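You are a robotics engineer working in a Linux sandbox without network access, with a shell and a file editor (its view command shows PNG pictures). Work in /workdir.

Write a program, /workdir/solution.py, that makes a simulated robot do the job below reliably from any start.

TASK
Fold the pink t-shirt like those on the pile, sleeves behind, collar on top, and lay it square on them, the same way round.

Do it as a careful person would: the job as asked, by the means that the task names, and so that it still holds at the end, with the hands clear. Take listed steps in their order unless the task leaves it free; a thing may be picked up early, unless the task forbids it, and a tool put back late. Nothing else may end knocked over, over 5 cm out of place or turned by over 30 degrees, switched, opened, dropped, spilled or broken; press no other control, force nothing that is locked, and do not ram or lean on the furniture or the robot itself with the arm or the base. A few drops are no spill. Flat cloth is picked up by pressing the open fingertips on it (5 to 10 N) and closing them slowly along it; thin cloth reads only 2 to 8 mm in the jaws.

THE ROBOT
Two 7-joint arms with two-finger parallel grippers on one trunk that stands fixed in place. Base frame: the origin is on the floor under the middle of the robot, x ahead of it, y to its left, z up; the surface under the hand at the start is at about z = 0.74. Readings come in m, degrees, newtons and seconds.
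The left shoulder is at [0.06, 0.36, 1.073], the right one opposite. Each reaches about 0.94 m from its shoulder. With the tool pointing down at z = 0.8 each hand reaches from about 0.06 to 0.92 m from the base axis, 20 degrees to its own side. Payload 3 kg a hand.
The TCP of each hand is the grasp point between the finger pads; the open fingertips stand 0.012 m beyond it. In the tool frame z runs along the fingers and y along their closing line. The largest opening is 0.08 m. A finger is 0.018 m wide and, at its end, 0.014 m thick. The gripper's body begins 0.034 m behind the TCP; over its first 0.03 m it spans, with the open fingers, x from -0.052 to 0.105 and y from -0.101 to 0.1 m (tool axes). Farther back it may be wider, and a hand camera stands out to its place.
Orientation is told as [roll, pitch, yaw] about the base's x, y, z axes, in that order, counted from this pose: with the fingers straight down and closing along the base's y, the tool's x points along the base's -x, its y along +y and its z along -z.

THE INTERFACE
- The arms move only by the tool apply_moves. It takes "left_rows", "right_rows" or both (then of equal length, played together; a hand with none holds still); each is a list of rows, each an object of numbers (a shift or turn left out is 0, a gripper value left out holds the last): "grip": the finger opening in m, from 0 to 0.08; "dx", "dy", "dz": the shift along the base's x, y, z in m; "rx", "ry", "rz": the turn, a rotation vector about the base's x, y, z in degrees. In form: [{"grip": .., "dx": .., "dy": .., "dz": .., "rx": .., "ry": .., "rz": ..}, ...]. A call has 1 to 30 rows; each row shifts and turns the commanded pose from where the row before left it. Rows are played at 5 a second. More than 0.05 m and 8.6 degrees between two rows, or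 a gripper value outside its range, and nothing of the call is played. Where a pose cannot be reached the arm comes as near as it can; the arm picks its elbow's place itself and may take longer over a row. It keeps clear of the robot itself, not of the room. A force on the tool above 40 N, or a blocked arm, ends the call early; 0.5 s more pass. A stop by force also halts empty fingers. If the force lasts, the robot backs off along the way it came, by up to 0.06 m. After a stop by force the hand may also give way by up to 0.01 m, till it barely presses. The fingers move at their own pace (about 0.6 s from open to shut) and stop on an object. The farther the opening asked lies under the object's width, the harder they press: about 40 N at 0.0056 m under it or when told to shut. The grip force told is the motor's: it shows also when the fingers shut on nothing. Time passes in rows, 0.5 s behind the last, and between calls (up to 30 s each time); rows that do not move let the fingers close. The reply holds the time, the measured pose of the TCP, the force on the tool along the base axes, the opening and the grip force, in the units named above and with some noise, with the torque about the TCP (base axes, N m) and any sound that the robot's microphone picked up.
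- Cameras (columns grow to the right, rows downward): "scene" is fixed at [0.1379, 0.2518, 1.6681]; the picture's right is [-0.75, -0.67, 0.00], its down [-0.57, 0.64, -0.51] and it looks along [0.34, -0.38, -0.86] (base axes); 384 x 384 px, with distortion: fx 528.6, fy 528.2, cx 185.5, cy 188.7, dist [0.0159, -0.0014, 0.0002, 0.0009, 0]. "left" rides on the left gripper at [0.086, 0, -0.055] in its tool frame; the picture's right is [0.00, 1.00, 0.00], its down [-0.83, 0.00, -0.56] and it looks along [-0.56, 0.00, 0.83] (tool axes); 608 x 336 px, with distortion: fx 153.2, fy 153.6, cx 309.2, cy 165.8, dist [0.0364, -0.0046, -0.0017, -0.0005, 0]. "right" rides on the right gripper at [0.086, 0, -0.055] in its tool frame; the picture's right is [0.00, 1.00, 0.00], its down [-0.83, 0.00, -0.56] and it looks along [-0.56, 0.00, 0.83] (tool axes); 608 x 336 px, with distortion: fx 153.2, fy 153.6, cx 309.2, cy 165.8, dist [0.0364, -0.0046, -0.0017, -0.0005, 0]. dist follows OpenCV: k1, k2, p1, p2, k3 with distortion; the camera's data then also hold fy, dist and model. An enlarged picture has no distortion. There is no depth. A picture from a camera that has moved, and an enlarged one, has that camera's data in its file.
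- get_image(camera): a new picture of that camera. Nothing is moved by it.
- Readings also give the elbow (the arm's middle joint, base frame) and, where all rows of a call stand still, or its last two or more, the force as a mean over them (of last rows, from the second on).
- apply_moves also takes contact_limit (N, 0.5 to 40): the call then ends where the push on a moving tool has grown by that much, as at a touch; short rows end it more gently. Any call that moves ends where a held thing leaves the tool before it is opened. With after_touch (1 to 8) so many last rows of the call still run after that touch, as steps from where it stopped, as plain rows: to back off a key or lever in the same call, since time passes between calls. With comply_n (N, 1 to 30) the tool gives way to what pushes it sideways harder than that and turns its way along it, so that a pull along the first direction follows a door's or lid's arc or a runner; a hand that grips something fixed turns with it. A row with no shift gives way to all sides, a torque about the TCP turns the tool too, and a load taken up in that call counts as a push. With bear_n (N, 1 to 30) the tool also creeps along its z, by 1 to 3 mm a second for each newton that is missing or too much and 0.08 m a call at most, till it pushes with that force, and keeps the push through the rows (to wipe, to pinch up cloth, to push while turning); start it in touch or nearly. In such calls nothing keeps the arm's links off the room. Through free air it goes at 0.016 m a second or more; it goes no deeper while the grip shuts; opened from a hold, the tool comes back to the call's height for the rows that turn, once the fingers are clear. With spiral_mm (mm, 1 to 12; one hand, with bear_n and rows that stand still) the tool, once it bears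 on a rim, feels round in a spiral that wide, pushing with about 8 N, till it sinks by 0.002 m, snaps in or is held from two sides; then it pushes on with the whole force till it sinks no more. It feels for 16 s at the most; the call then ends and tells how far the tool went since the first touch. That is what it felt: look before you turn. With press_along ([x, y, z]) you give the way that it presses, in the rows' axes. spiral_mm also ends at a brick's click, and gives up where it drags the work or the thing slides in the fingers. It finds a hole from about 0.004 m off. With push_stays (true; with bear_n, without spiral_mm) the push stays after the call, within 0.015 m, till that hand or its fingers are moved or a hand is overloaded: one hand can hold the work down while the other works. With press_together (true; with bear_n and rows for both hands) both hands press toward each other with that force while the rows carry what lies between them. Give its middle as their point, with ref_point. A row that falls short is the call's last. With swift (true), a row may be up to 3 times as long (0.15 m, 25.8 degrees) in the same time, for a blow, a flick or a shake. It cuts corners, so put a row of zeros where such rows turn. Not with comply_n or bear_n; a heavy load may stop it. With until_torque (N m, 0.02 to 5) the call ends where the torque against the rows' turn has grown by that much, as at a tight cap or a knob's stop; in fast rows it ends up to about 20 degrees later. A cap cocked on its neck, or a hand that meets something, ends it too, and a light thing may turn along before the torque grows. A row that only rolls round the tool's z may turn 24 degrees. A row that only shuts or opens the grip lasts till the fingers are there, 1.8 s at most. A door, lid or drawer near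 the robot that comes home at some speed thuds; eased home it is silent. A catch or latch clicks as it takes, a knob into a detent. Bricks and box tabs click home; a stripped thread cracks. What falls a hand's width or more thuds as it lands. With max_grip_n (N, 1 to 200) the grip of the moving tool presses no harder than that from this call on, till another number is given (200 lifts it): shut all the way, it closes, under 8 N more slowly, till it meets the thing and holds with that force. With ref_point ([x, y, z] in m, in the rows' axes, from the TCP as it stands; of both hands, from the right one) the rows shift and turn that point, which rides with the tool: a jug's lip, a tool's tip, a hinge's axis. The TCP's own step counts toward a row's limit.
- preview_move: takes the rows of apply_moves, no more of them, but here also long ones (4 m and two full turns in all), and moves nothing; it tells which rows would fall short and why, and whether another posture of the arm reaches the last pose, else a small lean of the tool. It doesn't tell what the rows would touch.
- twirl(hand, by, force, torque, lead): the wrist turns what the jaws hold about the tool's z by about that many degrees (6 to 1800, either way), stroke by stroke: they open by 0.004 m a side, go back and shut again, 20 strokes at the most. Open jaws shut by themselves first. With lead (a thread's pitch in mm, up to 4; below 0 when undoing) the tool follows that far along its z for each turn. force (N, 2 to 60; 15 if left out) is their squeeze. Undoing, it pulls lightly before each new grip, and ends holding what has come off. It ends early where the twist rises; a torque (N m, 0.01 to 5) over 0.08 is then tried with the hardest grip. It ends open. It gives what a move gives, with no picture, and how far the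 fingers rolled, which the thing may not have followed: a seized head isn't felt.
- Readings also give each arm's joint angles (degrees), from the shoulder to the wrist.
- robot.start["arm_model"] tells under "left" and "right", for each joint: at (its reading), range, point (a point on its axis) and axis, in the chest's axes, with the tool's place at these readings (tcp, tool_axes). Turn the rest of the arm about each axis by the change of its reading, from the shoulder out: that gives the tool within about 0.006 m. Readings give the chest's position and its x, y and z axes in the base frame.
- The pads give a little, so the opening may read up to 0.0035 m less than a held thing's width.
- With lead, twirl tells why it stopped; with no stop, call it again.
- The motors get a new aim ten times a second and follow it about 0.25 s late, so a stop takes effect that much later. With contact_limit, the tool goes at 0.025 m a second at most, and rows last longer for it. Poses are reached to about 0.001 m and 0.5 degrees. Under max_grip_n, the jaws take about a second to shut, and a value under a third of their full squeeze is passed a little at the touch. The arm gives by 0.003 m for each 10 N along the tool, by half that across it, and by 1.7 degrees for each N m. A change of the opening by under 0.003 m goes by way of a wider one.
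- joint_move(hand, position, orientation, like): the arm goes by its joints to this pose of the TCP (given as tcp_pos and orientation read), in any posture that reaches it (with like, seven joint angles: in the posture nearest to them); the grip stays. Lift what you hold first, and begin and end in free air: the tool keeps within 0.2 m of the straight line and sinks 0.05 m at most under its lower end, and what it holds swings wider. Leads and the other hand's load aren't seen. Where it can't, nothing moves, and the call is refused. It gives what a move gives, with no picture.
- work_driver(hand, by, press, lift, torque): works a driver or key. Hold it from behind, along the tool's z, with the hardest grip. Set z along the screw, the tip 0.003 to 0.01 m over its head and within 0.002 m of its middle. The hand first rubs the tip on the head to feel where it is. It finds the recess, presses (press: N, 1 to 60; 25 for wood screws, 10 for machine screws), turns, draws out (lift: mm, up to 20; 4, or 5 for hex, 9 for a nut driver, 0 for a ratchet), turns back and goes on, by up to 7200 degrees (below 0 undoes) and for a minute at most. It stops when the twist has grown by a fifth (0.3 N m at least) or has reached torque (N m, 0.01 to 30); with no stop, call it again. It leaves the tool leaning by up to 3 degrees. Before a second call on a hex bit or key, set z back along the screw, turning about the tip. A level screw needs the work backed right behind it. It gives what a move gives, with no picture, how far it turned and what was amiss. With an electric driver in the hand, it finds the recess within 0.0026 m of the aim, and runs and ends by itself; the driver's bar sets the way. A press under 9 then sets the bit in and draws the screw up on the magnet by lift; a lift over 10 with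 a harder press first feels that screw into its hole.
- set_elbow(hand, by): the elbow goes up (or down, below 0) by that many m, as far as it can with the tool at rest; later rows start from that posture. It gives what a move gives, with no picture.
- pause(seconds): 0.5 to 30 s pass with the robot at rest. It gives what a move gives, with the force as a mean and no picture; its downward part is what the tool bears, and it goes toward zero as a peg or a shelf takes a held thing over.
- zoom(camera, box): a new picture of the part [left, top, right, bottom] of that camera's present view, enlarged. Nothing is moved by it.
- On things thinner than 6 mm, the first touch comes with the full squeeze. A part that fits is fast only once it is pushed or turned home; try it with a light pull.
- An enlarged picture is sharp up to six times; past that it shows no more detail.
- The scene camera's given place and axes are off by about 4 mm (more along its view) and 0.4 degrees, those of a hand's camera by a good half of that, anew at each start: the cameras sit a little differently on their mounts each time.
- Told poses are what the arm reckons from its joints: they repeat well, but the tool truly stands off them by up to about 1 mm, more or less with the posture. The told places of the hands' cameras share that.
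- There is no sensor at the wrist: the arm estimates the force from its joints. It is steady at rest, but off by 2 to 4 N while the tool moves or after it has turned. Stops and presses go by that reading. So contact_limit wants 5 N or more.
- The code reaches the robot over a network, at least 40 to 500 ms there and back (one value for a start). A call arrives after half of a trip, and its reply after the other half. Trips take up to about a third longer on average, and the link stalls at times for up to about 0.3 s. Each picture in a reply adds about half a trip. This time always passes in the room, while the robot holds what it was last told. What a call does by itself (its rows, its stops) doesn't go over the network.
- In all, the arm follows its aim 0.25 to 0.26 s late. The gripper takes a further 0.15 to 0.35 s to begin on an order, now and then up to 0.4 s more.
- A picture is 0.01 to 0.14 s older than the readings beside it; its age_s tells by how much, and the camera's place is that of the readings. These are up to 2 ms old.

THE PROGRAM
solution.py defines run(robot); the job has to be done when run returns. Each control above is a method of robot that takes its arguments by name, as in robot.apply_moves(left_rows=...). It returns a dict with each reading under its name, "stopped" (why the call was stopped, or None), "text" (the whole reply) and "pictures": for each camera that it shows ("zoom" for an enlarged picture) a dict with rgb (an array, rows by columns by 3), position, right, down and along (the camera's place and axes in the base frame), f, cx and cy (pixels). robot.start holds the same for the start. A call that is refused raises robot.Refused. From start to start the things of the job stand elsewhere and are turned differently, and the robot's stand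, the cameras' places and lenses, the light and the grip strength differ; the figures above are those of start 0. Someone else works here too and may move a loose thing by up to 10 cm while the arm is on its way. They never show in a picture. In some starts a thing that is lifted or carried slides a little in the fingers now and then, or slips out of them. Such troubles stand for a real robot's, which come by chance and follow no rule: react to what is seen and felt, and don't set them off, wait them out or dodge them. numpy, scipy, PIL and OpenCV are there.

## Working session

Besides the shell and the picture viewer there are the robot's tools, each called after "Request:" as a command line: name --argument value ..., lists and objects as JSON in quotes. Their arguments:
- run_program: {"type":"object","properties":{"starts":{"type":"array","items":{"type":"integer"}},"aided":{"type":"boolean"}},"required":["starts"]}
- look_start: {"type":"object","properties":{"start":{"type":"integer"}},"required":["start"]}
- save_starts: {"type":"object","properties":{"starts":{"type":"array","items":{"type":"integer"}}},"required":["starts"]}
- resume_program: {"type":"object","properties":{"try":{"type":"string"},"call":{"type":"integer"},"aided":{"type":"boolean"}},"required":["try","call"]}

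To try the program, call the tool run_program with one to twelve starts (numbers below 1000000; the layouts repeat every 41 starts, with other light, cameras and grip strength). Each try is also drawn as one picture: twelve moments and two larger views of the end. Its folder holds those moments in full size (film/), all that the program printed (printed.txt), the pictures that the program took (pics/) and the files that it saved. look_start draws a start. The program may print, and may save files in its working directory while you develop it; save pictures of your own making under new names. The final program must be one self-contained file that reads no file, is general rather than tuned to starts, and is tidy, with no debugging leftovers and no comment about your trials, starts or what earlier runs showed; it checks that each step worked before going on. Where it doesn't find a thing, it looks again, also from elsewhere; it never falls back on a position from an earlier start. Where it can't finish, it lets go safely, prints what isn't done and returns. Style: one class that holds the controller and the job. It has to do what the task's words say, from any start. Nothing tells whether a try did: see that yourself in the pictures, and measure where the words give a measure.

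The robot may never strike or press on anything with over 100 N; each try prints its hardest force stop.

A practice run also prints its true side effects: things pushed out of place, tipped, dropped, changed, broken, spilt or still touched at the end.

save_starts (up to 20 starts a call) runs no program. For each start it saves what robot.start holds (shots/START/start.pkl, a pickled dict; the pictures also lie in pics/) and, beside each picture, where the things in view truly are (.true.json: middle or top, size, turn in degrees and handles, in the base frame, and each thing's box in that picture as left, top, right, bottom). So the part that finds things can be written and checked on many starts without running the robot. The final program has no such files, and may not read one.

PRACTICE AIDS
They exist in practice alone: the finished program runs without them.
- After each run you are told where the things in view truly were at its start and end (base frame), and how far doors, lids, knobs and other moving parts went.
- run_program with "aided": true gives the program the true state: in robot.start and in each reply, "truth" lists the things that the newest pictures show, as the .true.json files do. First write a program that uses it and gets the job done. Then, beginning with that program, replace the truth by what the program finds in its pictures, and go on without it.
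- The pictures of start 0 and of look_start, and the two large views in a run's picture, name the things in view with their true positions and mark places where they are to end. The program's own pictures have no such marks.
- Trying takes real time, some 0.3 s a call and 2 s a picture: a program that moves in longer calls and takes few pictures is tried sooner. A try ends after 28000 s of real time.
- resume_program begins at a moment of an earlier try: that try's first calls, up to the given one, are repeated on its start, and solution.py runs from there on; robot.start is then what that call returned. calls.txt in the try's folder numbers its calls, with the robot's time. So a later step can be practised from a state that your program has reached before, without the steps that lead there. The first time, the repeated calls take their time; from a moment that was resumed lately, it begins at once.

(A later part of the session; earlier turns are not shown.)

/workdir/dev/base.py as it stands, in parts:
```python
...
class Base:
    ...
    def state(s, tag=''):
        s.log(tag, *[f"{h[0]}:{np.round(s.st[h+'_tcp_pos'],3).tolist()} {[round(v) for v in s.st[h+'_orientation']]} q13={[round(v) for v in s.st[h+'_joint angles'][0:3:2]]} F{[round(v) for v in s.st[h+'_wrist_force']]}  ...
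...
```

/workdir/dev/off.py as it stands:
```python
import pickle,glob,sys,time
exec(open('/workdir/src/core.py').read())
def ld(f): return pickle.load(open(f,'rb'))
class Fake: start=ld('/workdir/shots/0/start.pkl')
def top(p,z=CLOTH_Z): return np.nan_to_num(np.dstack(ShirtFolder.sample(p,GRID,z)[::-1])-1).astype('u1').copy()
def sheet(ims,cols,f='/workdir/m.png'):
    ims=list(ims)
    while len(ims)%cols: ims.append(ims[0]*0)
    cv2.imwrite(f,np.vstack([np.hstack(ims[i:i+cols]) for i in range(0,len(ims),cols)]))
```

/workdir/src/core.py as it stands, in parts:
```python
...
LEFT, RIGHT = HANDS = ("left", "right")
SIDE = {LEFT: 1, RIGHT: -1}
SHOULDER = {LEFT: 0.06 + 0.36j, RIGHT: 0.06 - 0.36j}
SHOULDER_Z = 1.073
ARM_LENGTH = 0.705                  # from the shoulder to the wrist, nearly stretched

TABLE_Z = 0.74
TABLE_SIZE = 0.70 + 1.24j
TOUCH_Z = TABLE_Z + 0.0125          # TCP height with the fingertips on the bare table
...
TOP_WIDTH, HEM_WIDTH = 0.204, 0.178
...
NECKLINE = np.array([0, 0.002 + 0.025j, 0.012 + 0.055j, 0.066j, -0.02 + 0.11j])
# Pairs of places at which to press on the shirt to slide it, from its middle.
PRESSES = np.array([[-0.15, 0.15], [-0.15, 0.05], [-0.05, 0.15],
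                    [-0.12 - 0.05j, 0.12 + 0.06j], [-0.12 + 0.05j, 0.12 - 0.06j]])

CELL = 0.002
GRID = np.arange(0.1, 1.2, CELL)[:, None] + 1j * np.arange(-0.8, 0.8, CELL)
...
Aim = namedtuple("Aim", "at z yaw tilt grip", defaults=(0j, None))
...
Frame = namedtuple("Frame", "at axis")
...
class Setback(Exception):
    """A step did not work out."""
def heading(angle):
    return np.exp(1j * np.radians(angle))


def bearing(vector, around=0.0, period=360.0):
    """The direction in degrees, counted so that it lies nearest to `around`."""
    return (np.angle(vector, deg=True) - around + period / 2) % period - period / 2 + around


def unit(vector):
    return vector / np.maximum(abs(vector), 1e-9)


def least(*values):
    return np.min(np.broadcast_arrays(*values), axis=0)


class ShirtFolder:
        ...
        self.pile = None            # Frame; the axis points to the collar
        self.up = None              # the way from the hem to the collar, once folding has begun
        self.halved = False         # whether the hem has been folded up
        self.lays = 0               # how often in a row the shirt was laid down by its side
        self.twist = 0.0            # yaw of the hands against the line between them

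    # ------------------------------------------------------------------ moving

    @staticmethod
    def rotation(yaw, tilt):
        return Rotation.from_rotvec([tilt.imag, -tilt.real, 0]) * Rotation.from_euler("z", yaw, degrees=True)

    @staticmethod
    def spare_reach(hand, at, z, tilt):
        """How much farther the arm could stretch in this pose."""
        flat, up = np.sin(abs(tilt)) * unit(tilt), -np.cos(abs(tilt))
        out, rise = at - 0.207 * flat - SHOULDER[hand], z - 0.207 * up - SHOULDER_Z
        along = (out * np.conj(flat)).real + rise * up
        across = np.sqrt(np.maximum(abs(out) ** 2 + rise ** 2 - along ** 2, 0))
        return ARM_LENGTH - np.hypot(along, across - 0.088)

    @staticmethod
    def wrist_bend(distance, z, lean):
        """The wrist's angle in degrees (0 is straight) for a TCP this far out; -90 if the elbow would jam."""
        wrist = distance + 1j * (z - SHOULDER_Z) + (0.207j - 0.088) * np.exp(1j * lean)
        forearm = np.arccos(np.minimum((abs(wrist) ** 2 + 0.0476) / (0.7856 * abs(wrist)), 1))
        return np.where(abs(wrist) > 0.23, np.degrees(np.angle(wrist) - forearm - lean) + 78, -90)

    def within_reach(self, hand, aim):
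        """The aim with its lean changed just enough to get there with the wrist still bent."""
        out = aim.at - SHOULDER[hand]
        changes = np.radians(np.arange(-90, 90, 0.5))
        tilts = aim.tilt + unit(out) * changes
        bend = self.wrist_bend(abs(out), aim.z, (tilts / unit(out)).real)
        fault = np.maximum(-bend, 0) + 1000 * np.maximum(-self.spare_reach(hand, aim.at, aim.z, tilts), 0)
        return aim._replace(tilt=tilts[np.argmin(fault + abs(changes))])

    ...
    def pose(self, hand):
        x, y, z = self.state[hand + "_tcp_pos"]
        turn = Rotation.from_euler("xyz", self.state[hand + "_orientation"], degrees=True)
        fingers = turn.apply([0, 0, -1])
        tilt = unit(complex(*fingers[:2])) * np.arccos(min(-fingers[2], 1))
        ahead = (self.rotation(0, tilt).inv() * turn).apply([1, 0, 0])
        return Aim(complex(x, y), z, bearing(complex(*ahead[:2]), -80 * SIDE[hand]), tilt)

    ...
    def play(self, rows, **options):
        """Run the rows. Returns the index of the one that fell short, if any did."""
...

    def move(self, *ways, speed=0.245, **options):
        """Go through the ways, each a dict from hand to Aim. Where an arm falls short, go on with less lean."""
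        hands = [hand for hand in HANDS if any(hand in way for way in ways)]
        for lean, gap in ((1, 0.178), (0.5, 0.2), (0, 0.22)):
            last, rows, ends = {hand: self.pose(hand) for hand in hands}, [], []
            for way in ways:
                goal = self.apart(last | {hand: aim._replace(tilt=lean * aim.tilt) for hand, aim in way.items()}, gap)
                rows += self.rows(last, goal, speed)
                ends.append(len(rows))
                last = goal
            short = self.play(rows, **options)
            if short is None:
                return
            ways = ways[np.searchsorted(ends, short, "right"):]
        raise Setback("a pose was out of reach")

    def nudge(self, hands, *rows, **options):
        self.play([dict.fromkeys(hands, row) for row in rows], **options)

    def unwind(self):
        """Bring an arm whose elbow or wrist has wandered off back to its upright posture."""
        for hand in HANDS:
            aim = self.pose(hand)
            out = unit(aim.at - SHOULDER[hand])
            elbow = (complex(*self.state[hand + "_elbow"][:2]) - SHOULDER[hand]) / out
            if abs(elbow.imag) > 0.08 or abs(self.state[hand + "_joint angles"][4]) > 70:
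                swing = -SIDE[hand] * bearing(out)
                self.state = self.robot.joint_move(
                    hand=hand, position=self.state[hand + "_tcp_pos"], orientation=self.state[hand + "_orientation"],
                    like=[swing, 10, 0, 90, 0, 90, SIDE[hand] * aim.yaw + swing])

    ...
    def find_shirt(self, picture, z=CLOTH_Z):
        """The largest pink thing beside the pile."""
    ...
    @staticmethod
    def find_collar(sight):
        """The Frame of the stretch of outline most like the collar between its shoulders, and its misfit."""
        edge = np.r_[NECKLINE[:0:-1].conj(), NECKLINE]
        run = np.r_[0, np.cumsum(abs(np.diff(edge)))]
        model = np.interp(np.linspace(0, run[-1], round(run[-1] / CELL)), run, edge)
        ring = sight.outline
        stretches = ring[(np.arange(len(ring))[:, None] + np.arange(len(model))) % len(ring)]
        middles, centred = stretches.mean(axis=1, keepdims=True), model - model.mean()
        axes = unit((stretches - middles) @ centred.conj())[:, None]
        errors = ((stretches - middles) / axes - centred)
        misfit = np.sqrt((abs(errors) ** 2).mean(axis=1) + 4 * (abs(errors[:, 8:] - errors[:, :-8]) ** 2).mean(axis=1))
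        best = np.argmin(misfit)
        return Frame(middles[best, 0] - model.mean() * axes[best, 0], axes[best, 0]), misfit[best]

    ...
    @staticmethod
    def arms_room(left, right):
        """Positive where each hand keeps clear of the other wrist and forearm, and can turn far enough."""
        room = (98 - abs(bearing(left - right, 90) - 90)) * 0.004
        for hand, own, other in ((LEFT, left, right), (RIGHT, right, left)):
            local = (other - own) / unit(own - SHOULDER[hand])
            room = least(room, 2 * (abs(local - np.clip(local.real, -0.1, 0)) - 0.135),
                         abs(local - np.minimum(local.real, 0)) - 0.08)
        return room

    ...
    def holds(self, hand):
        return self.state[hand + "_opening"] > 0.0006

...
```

Request:
resume_program --try "023_start6" --call 16 --aided true

```text
start 6: the program ran to its end; ended at 59 s after 22 calls; force stops 0; side effects: none; picture: runs/025_start6/film.png
truly, at the start (base frame, m): pink t-shirt middle [0.636, -0.014, 0.765], its own corners (two of the hem, then the upper outer ends) [[0.55, -0.018, 0.742], [0.635, -0.047, 0.754], [0.61, 0.084, 0.741], [0.623, -0.088, 0.741]], the middle of its top edge [0.699, 0.075, 0.743], 19% lying open; folded pink t-shirt middle [0.704, -0.287, 0.792], turned -62.0 degrees; folded pink t-shirt middle [0.709, -0.292, 0.771], turned -61.0 degrees; folded pink t-shirt middle [0.712, -0.284, 0.75], turned -64.0 degrees
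truly, at the end (base frame, m): pink t-shirt middle [0.791, 0.186, 0.746], its own corners (two of the hem, then the upper outer ends) [[0.899, -0.114, 0.754], [0.6, 0.034, 0.742], [0.67, 0.395, 0.741], [0.69, 0.169, 0.741]], the middle of its top edge [0.861, 0.392, 0.742], 61% lying open; folded pink t-shirt middle [0.754, -0.29, 0.792], turned -59.0 degrees; folded pink t-shirt middle [0.709, -0.295, 0.75], turned -64.0 degrees; folded pink t-shirt middle [0.704, -0.306, 0.771], turned -61.0 degrees
```

```bash
cd /workdir && sed 's/l:.* r:/r:/' runs/025_start6/log.txt | cut -c1-250
```

```text
[0 t=36 w=1] lay (0.86+0.13j) 90 -1 room -0.017 cloth 0.032 stroke 0.45
[1 t=39 w=12] row r:[0.5163,-0.1589,1.1526] [0,0,93] q[13,10,2,72] F[-1,1,0] o=0.0036
[2 t=39 w=13] [([0.704, -0.287, 0.792], dict_keys(['name', 'centre', 'size', 'yaw', 'tilt', 'foot_top_z']))]
[3 t=41 w=28] row r:[0.4094,-0.1452,1.1154] [0,0,90] q[18,12,6,68] F[-1,2,1] o=0.0036
[4 t=41 w=29] []
[5 t=42 w=38] row r:[0.4546,-0.145,1.0444] [1,0,90] q[17,11,4,57] F[-1,2,1] o=0.0036
[6 t=42 w=40] [([0.704, -0.287, 0.792], 0)]
[7 t=44 w=51] row r:[0.5463,-0.1454,0.98] [5,1,90] q[14,9,0,55] F[-1,2,2] o=0.0036
[8 t=44 w=53] [([0.704, -0.287, 0.792], 0)]
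[9 t=45 w=62] row r:[0.6379,-0.1452,0.9165] [9,2,90] q[13,8,-3,59] F[-1,1,1] o=0.0036
[10 t=45 w=64] [([0.704, -0.287, 0.792], 0)]
[11 t=48 w=78] row r:[0.7295,-0.145,0.8521] [13,4,90] q[13,6,-5,71] F[-1,2,2] o=0.0036
[12 t=48 w=79] [([0.704, -0.287, 0.792], 0)]
[13 t=49 w=90] row r:[0.8194,-0.1452,0.7808] [-1,0,90] q[13,6,-6,60] F[-1,1,0] o=0.0036
[14 t=49 w=92] [([0.712, -0.284, 0.75], 0)]
[15 t=51 w=109] row r:[0.8582,-0.144,0.7782] [-11,-4,90] q[12,6,-6,48] F[-2,4,18] o=0.0036
[16 t=51 w=111] [([0.717, -0.283, 0.809], 0)]
[17 t=55 w=138] STOP  ['right hand out of reach, approached as far as the arm can: row 1 (row 1: the arm is stretched; short by 0.0 m and 4.0 degrees)']
[17 t=55 w=138] row r:[0.8556,-0.1448,0.7799] [-9,-3,90] q[12,6,-6,51] F[-1,0,2] o=0.0156
[18 t=55 w=140] [([0.718, -0.287, 0.786], dict_keys(['name', 'centre', 'size', 'yaw', 'tilt', 'foot_top_z']))]
[19 t=57 w=160] row r:[0.8855,-0.1452,0.7938] [-19,-6,90] q[12,6,-6,39] F[-2,0,3] o=0.0346
[20 t=57 w=162] [([0.755, -0.29, 0.794], dict_keys(['name', 'centre', 'size', 'yaw', 'tilt', 'foot_top_z']))]
[21 t=58 w=176] row r:[0.8857,-0.1451,0.8553] [-17,-5,90] q[11,6,-6,48] F[-2,0,0] o=0.0346
[22 t=58 w=177] [([0.754, -0.29, 0.792], 0)]
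```

```bash
cd /workdir && ls -d runs/023_* && python dev/sv.py 4 runs/023_start*/v06_survey_l.pkl
```

```text
runs/023_start0
runs/023_start1
runs/023_start12
runs/023_start16
runs/023_start2
runs/023_start3
runs/023_start4
runs/023_start5
runs/023_start6
runs/023_start7
runs/023_start8
runs/023_start9
```

View /workdir/m.png

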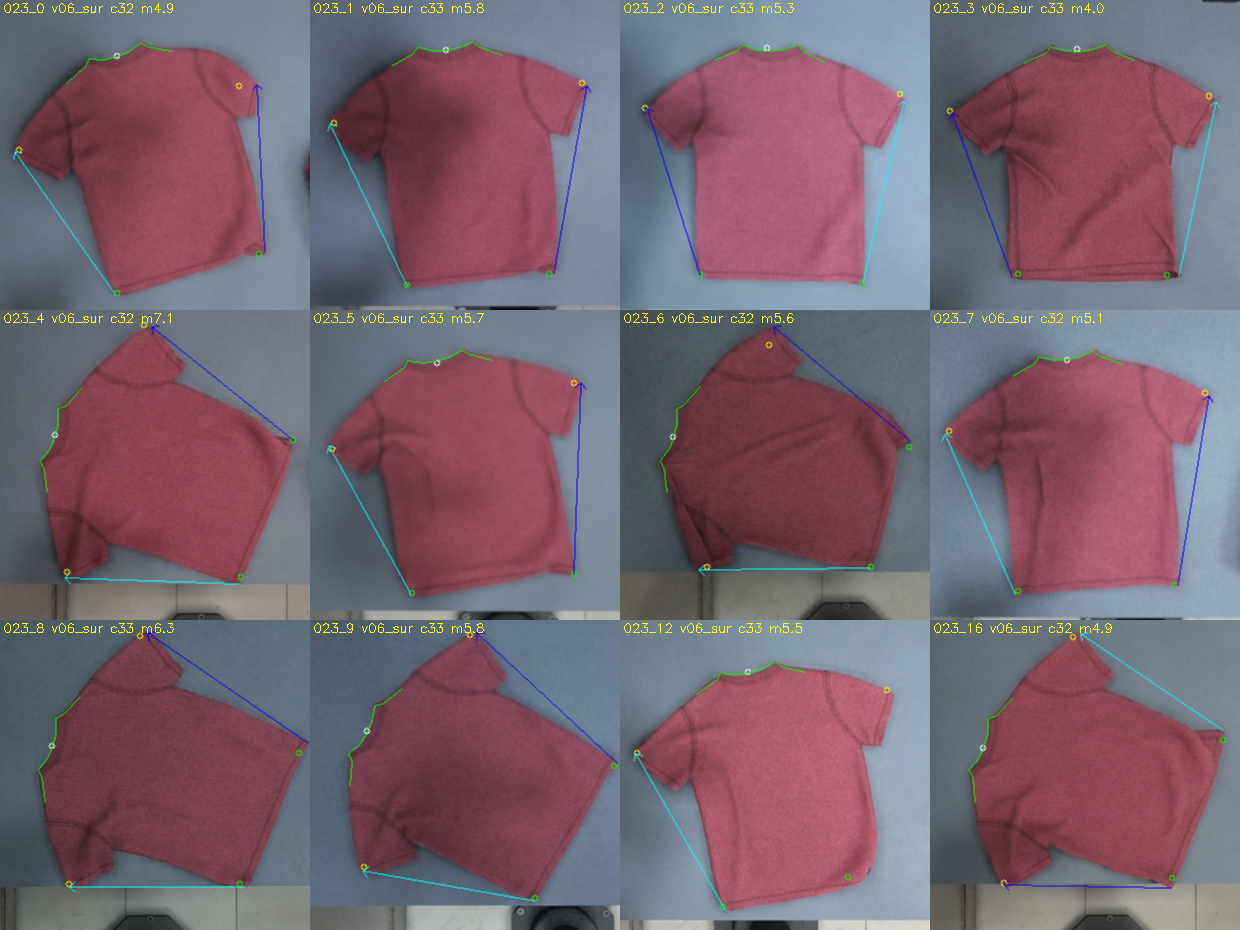

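```bash
cd /workdir && cp src/core.py dev/core_023.py && cat > /tmp/ed.py <<'E'
import re
P='/workdir/src/core.py'
def get(): return open(P).read()
def rep(a,b,n=1):
    s=get(); assert s.count(a)==n,(s.count(a),a); open(P,'w').write(s.replace(a,b))
def method(name,new):
    s=get(); m=re.search(r'(    @staticmethod\n)?    def '+name+r'\(.*?(?=\n    (?:@staticmethod|def |# ---)|\n\ndef |\Z)',s,re.S); assert m,name
    new=new.strip('\n')
    open(P,'w').write(s[:m.start()]+(new+'\n' if new else '')+s[m.end()+(0 if new else 1):])
E
cp /tmp/ed.py dev/ed.py; cat > /tmp/p1.py <<'E'
exec(open('/workdir/dev/ed.py').read())
rep('''# Pairs of places at which to press on the shirt to slide it, from its middle.
PRESSES = np.array([[-0.15, 0.15], [-0.15, 0.05], [-0.05, 0.15],
                    [-0.12 - 0.05j, 0.12 + 0.06j], [-0.12 + 0.05j, 0.12 - 0.06j]])
''','''SLEEVE_TIP, HEM_CORNER = -0.116 + 0.26j, -0.455 + 0.166j
HALF_SHIRT = np.r_[NECKLINE, -0.045 + 0.165j, SLEEVE_TIP, -0.206 + 0.208j, -0.193 + 0.163j, HEM_CORNER]
# Where to press on the shirt to slide it, from its collar.
PRESSES = (np.array([-0.08, -0.17, -0.29, -0.39])[:, None] + [-0.055j, 0, 0.055j]).ravel()
''')
rep('''nearly stretched
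''','''nearly stretched
# The right wrist seen from above, from the tool's axis: away from the shoulder + i to the left.
WRIST = np.array([0, -0.044, -0.088, -0.088 + 0.06j])
''')
method('apart','''
    @staticmethod
    def wrist_gap(left, right):
        """The room between the two wrists when they stand over these places."""
        return least(*(abs(left + one * unit(left - SHOULDER[LEFT]) - right - other * unit(right - SHOULDER[RIGHT]))
                       for one in WRIST.conj() for other in WRIST)) - 0.128

    def apart(self, way, gap):
        """The aims within reach, and splayed just enough to keep this gap between the wrists."""
        if len(way) == 1:
            return {hand: self.within_reach(hand, aim) for hand, aim in way.items()}
        inward, choices = unit(way[RIGHT].at - way[LEFT].at), []
        for splay in np.radians(np.arange(0, 15)):
            aims = {hand: self.within_reach(hand, way[hand]._replace(tilt=way[hand].tilt + side * splay * inward))
                    for hand, side in SIDE.items()}
            wrists = [aim.at - 0.207 * np.sin(abs(aim.tilt)) * unit(aim.tilt) for aim in aims.values()]
            choices.append((self.wrist_gap(*wrists), aims))
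            if choices[-1][0] > gap:
                break
        return max(choices, key=lambda choice: choice[0])[1]
''')
method('move','''
    def move(self, *ways, speed=0.245, **options):
        """Go through the ways, each a dict from hand to Aim. Where an arm falls short, go on with less lean."""
        hands, lean = [hand for hand in HANDS if any(hand in way for way in ways)], 1.0
        while ways:
            last, rows, ends = {hand: self.pose(hand) for hand in hands}, [], []
            for way in ways:
                goal = self.apart(last | {hand: aim._replace(tilt=lean * aim.tilt) for hand, aim in way.items()},
                                  0.025 - 0.02 * lean)
                rows += self.rows(last, goal, speed)
                ends.append(len(rows))
                last = goal
            short = self.play(rows, **options)
            if short is None:
                return
            ways = ways[np.searchsorted(ends, short, "right"):]
            if all(abs(aim.at - self.pose(hand).at) + abs(aim.z - self.pose(hand).z) < 0.008
                   for hand, aim in ways[0].items()):
                ways = ways[1:]
            elif lean > 0:
                lean -= 0.5
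            else:
                raise Setback("a pose was out of reach")
''')
rep('''            if abs(elbow.imag) > 0.08 or abs(self.state[hand + "_joint angles"][4]) > 70:
''','''            joints = self.state[hand + "_joint angles"]
            if abs(elbow.imag) > 0.08 or abs(joints[2]) > 45 or abs(joints[4]) > 70:
''')
method('find_collar','''
    def match_shirt(self, sight):
        """The best match among the flat shirt and those with one side folded in.

        Returns how well it overlaps, the sides that are still out (1 is left) and the collar's rough Frame.
        """
        whole, axes = np.r_[HALF_SHIRT, HALF_SHIRT[::-1].conj()], heading(np.arange(0, 360, 1.5))
        middle, anchor, matches = sight.points.mean(), GRID.mean() + 0.2, []
        for sides in ((1, -1), (1,), (-1,)):
            folded = whole.real + 1j * np.clip(whole.imag, -TOP_WIDTH / 2, TOP_WIDTH / 2)
            shape = np.where(np.isin(np.sign(whole.imag), sides), whole, folded)
            mask = cv2.fillPoly(np.zeros(GRID.shape, "u1"), [self.cells(anchor + shape)], 1)
            centre = GRID[mask > 0].mean()
            cells = self.cells(centre + (sight.points[::11] - middle) / axes[:, None]).astype("f4")
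            shared = cv2.remap(mask, cells, None, cv2.INTER_NEAREST).mean(axis=1) * len(sight.points)
            axis = axes[np.argmax(shared)]
            matches.append((shared.max() / (len(sight.points) + mask.sum() - shared.max()), sides,
                            Frame(middle + (anchor - centre) * axis, axis)))
        return max(matches, key=lambda match: match[0])

    @staticmethod
    def find_collar(sight, rough):
        """The middle of the stretch of outline near this Frame that is most like the collar, and its misfit."""
        edge = np.r_[NECKLINE[:0:-1].conj(), NECKLINE]
        run = np.r_[0, np.cumsum(abs(np.diff(edge)))]
        model = np.interp(np.arange(0.02, run[-1] - 0.02, CELL), run, edge)
        ring = sight.outline
        stretches = ring[(np.arange(len(ring))[:, None] + np.arange(len(model))) % len(ring)]
        middles, centred = stretches.mean(axis=1, keepdims=True), model - model.mean()
        axes = unit((stretches - middles) @ centred.conj())[:, None]
        errors = (stretches - middles) / axes - centred
        misfit = np.sqrt((abs(errors) ** 2).mean(axis=1) + 4 * (abs(errors[:, 8:] - errors[:, :-8]) ** 2).mean(axis=1))
        places = (middles - model.mean() * axes)[:, 0]
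        misfit += (abs(places - rough.at) > 0.045) | (abs(bearing(axes[:, 0] / rough.axis)) > 18)
        return places[np.argmin(misfit)], misfit.min()
''')
method('arms_room','''
    def arms_room(self, left, right):
        """Positive where each hand keeps clear of the other wrist and forearm, and neither reaches across."""
        span, splay = abs(left - right), 0.016 * unit(left - right)
        room = (np.interp(span, [0.15, 0.3], [32, 68]) - abs(bearing(left - right, 95) - 95)) * 0.002
        for hand, own, other in ((LEFT, left, right), (RIGHT, right, left)):
            local = (other - own) / unit(own - SHOULDER[hand])
            room = np.minimum(room, abs(local - np.minimum(local.real, 0)) - 0.08)
        return least(room, span - 0.135, self.wrist_gap(left + splay, right - splay))
''')
rep('''        return self.state[hand + "_opening"] > 0.0006''','''        return 0.0006 < self.state[hand + "_opening"] < 0.03 and self.state[hand + "_grip_force"] > 3''')
E
python /tmp/p1.py && cat > dev/e12.py <<'E'
exec(open('/workdir/dev/off.py').read())
import re
for f in sorted(sys.argv[1:],key=lambda f:[int(x) for x in re.findall(r'\d+',f)]):
    p=ld(f)
    if not p['pile']: continue
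    s=ShirtFolder(Fake); s.table=p['table']; s.pile=Frame(*p['pile']); si=s.find_shirt(p)
    a=len(si.points)*4e-6
    if a<0.112: continue
    t=time.time(); ov,sides,fr=s.match_shirt(si); co,mf=s.find_collar(si,fr); t=time.time()-t
    tr=[t for t in p['truth'] or [] if t['name']=='pink t-shirt']
    e=(co-complex(*tr[0]['neck'][:2]))/fr.axis if tr else 0; e2=(fr.at-complex(*tr[0]['neck'][:2]))/fr.axis if tr else 0
    loc=(si.outline-co)/fr.axis; o=[]
    for sd in sides:
        l=loc.real+1j*sd*loc.imag
        o+=[l[np.argmax(l.imag-l.real*1.2)]-HEM_CORNER, l[np.argmax(l.imag+.3*l.real)]-SLEEVE_TIP]
    print(f[9:-13],f'a{a:.3f} ov{ov:.3f}',sides,f'mf{mf*1e3:.1f} e{e.imag*1e3:.0f} r{e2.imag*1e3:.0f}',*[f'{q.real*1e3:.0f},{q.imag*1e3:.0f}' for q in o], 'F' if si.flower else '')
print(t)
E
python dev/e12.py runs/023_*/v*survey_l.pkl; grep -h -o "grip_force[^,]*" -r start0/*.json | head -2
```

```text
start0/v06 a0.167 ov0.948 (1, -1) mf4.7 e1 r-8 6,-16 -2,-7 -8,-6 -7,-16 
start0/v08 a0.130 ov0.938 (-1,) mf4.2 e2 r3 -16,-26 -34,-17 
start1/v06 a0.170 ov0.946 (1, -1) mf5.5 e-0 r-5 3,-14 8,-8 -15,-21 2,7 
start1/v08 a0.125 ov0.907 (1,) mf4.8 e0 r-9 -7,-45 4,-14 
start2/v06 a0.169 ov0.951 (1, -1) mf5.0 e-5 r-16 13,-16 9,-13 -12,8 11,6 
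start2/v08 a0.128 ov0.939 (1,) mf4.8 e-2 r-8 6,-24 15,-8 
start3/v04 a0.118 ov0.776 (-1,) mf15.7 e-25 r-34 -20,8 -3,-31 
start3/v06 a0.169 ov0.960 (1, -1) mf3.2 e-5 r-19 8,-21 -0,-4 1,23 6,13 
start3/v08 a0.134 ov0.946 (1,) mf3.5 e-3 r-8 4,-12 8,4 
start4/v06 a0.167 ov0.941 (1, -1) mf7.0 e4 r-12 8,-23 -3,-4 9,-2 14,15 
start4/v08 a0.164 ov0.937 (1, -1) mf14.5 e-5 r-5 7,-3 23,-10 10,14 21,-14 
start4/v10 a0.174 ov0.944 (1, -1) mf6.6 e6 r-9 3,-19 4,-10 -7,-4 13,15 
start4/v12 a0.137 ov0.935 (-1,) mf6.1 e4 r1 -22,-26 -2,6 
start4/v14 a0.137 ov0.932 (-1,) mf6.8 e3 r-3 -20,-15 -2,7 
start5/v06 a0.172 ov0.946 (1, -1) mf5.5 e1 r-18 11,-19 -4,-15 -16,14 14,14 
start5/v08 a0.130 ov0.932 (1,) mf5.0 e0 r-6 -5,-21 5,-10 
start6/v06 a0.162 ov0.940 (1, -1) mf4.9 e-1 r-11 5,-26 -7,-19 4,-40 -14,7 
start6/v08 a0.162 ov0.941 (1, -1) mf5.0 e-5 r-18 4,-25 -11,-28 -2,-33 8,11 
start6/v10 a0.164 ov0.932 (1, -1) mf13.4 e-3 r-20 4,-45 14,-39 -4,4 24,5 
start6/v12 a0.155 ov0.901 (1, -1) mf3.5 e-6 r-25 4,-70 3,-32 66,-3 20,14 
start6/v15 a0.128 ov0.773 (1,) mf21.0 e-188 r-159 30,-12 -1,23 F
start7/v06 a0.173 ov0.944 (1, -1) mf5.0 e0 r-15 -0,-13 -5,-2 -17,7 17,15 
start7/v08 a0.135 ov0.947 (-1,) mf4.0 e0 r-12 -21,-0 9,12 
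start8/v06 a0.174 ov0.933 (1, -1) mf6.1 e1 r-15 0,-21 -3,-5 -27,0 5,16 
start8/v08 a0.136 ov0.939 (-1,) mf5.6 e1 r3 -36,-35 -17,4 
start8/v10 a0.136 ov0.937 (-1,) mf5.6 e5 r-3 -33,-12 -8,10 
start9/v06 a0.172 ov0.944 (1, -1) mf5.8 e3 r-18 1,-30 1,-15 -11,19 20,19 
start9/v08 a0.135 ov0.933 (-1,) mf4.7 e4 r4 -27,-27 -7,6 
start9/v10 a0.135 ov0.940 (-1,) mf4.9 e2 r-6 -20,-7 2,10 
start12/v06 a0.171 ov0.941 (1, -1) mf5.2 e-1 r-9 5,-10 13,-3 15,-23 9,9 
start12/v08 a0.170 ov0.935 (1, -1) mf6.5 e-2 r-18 11,-16 1,-15 -11,-32 11,13 
start12/v10 a0.176 ov0.923 (1, -1) mf6.5 e-2 r-9 7,-11 18,-10 -28,-6 2,9 
start12/v12 a0.134 ov0.924 (1,) mf6.1 e-3 r-5 -6,-19 15,-11 
start16/v06 a0.166 ov0.955 (1, -1) mf4.6 e-1 r-19 9,-26 -14,-13 13,22 10,18 
start16/v08 a0.164 ov0.936 (1, -1) mf11.4 e0 r-7 8,-10 20,-19 1,11 11,-2 
start16/v10 a0.164 ov0.936 (1, -1) mf10.7 e0 r-13 6,-21 12,-22 6,23 18,1 
start16/v12 a0.164 ov0.940 (1, -1) mf10.6 e-0 r-13 6,-20 12,-20 5,20 18,-0 
start16/v14 a0.164 ov0.939 (1, -1) mf11.0 e-0 r-13 6,-20 14,-21 6,22 16,0 
start16/v16 a0.163 ov0.939 (1, -1) mf10.1 e1 r-7 10,-10 20,-20 2,11 10,-1 
start16/v18 a0.166 ov0.908 (1, -1) mf5.5 e1 r2 15,-54 6,5 -2,3 8,-3 
start16/v20 a0.167 ov0.930 (1, -1) mf7.7 e1 r9 2,-22 16,12 3,-1 -9,-8 
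start16/v22 a0.133 ov0.931 (1,) mf7.2 e1 r7 -1,-20 20,10 
start16/v24 a0.124 ov0.914 (1,) mf7.5 e1 r-25 -1,-44 26,-42 
start16/v26 a0.160 ov0.912 (1, -1) mf9.9 e5 r13 -1,-16 12,7 -8,-60 30,-57 
0.04275870323181152grep: start0/*.json: No such file or directory
```

```bash
cd /workdir && python dev/big.py 4 0.64 0.002 runs/023_start4/v08*l.pkl runs/023_start16/v{08,18,24,26}*l.pkl runs/023_start6/v{10,12}*l.pkl runs/023_start1/v08*l.pkl runs/023_start8/v{08,10}*l.pkl runs/023_start9/v08*l.pkl runs/023_start0/v08*l.pkl
```

```text
(no output)
```

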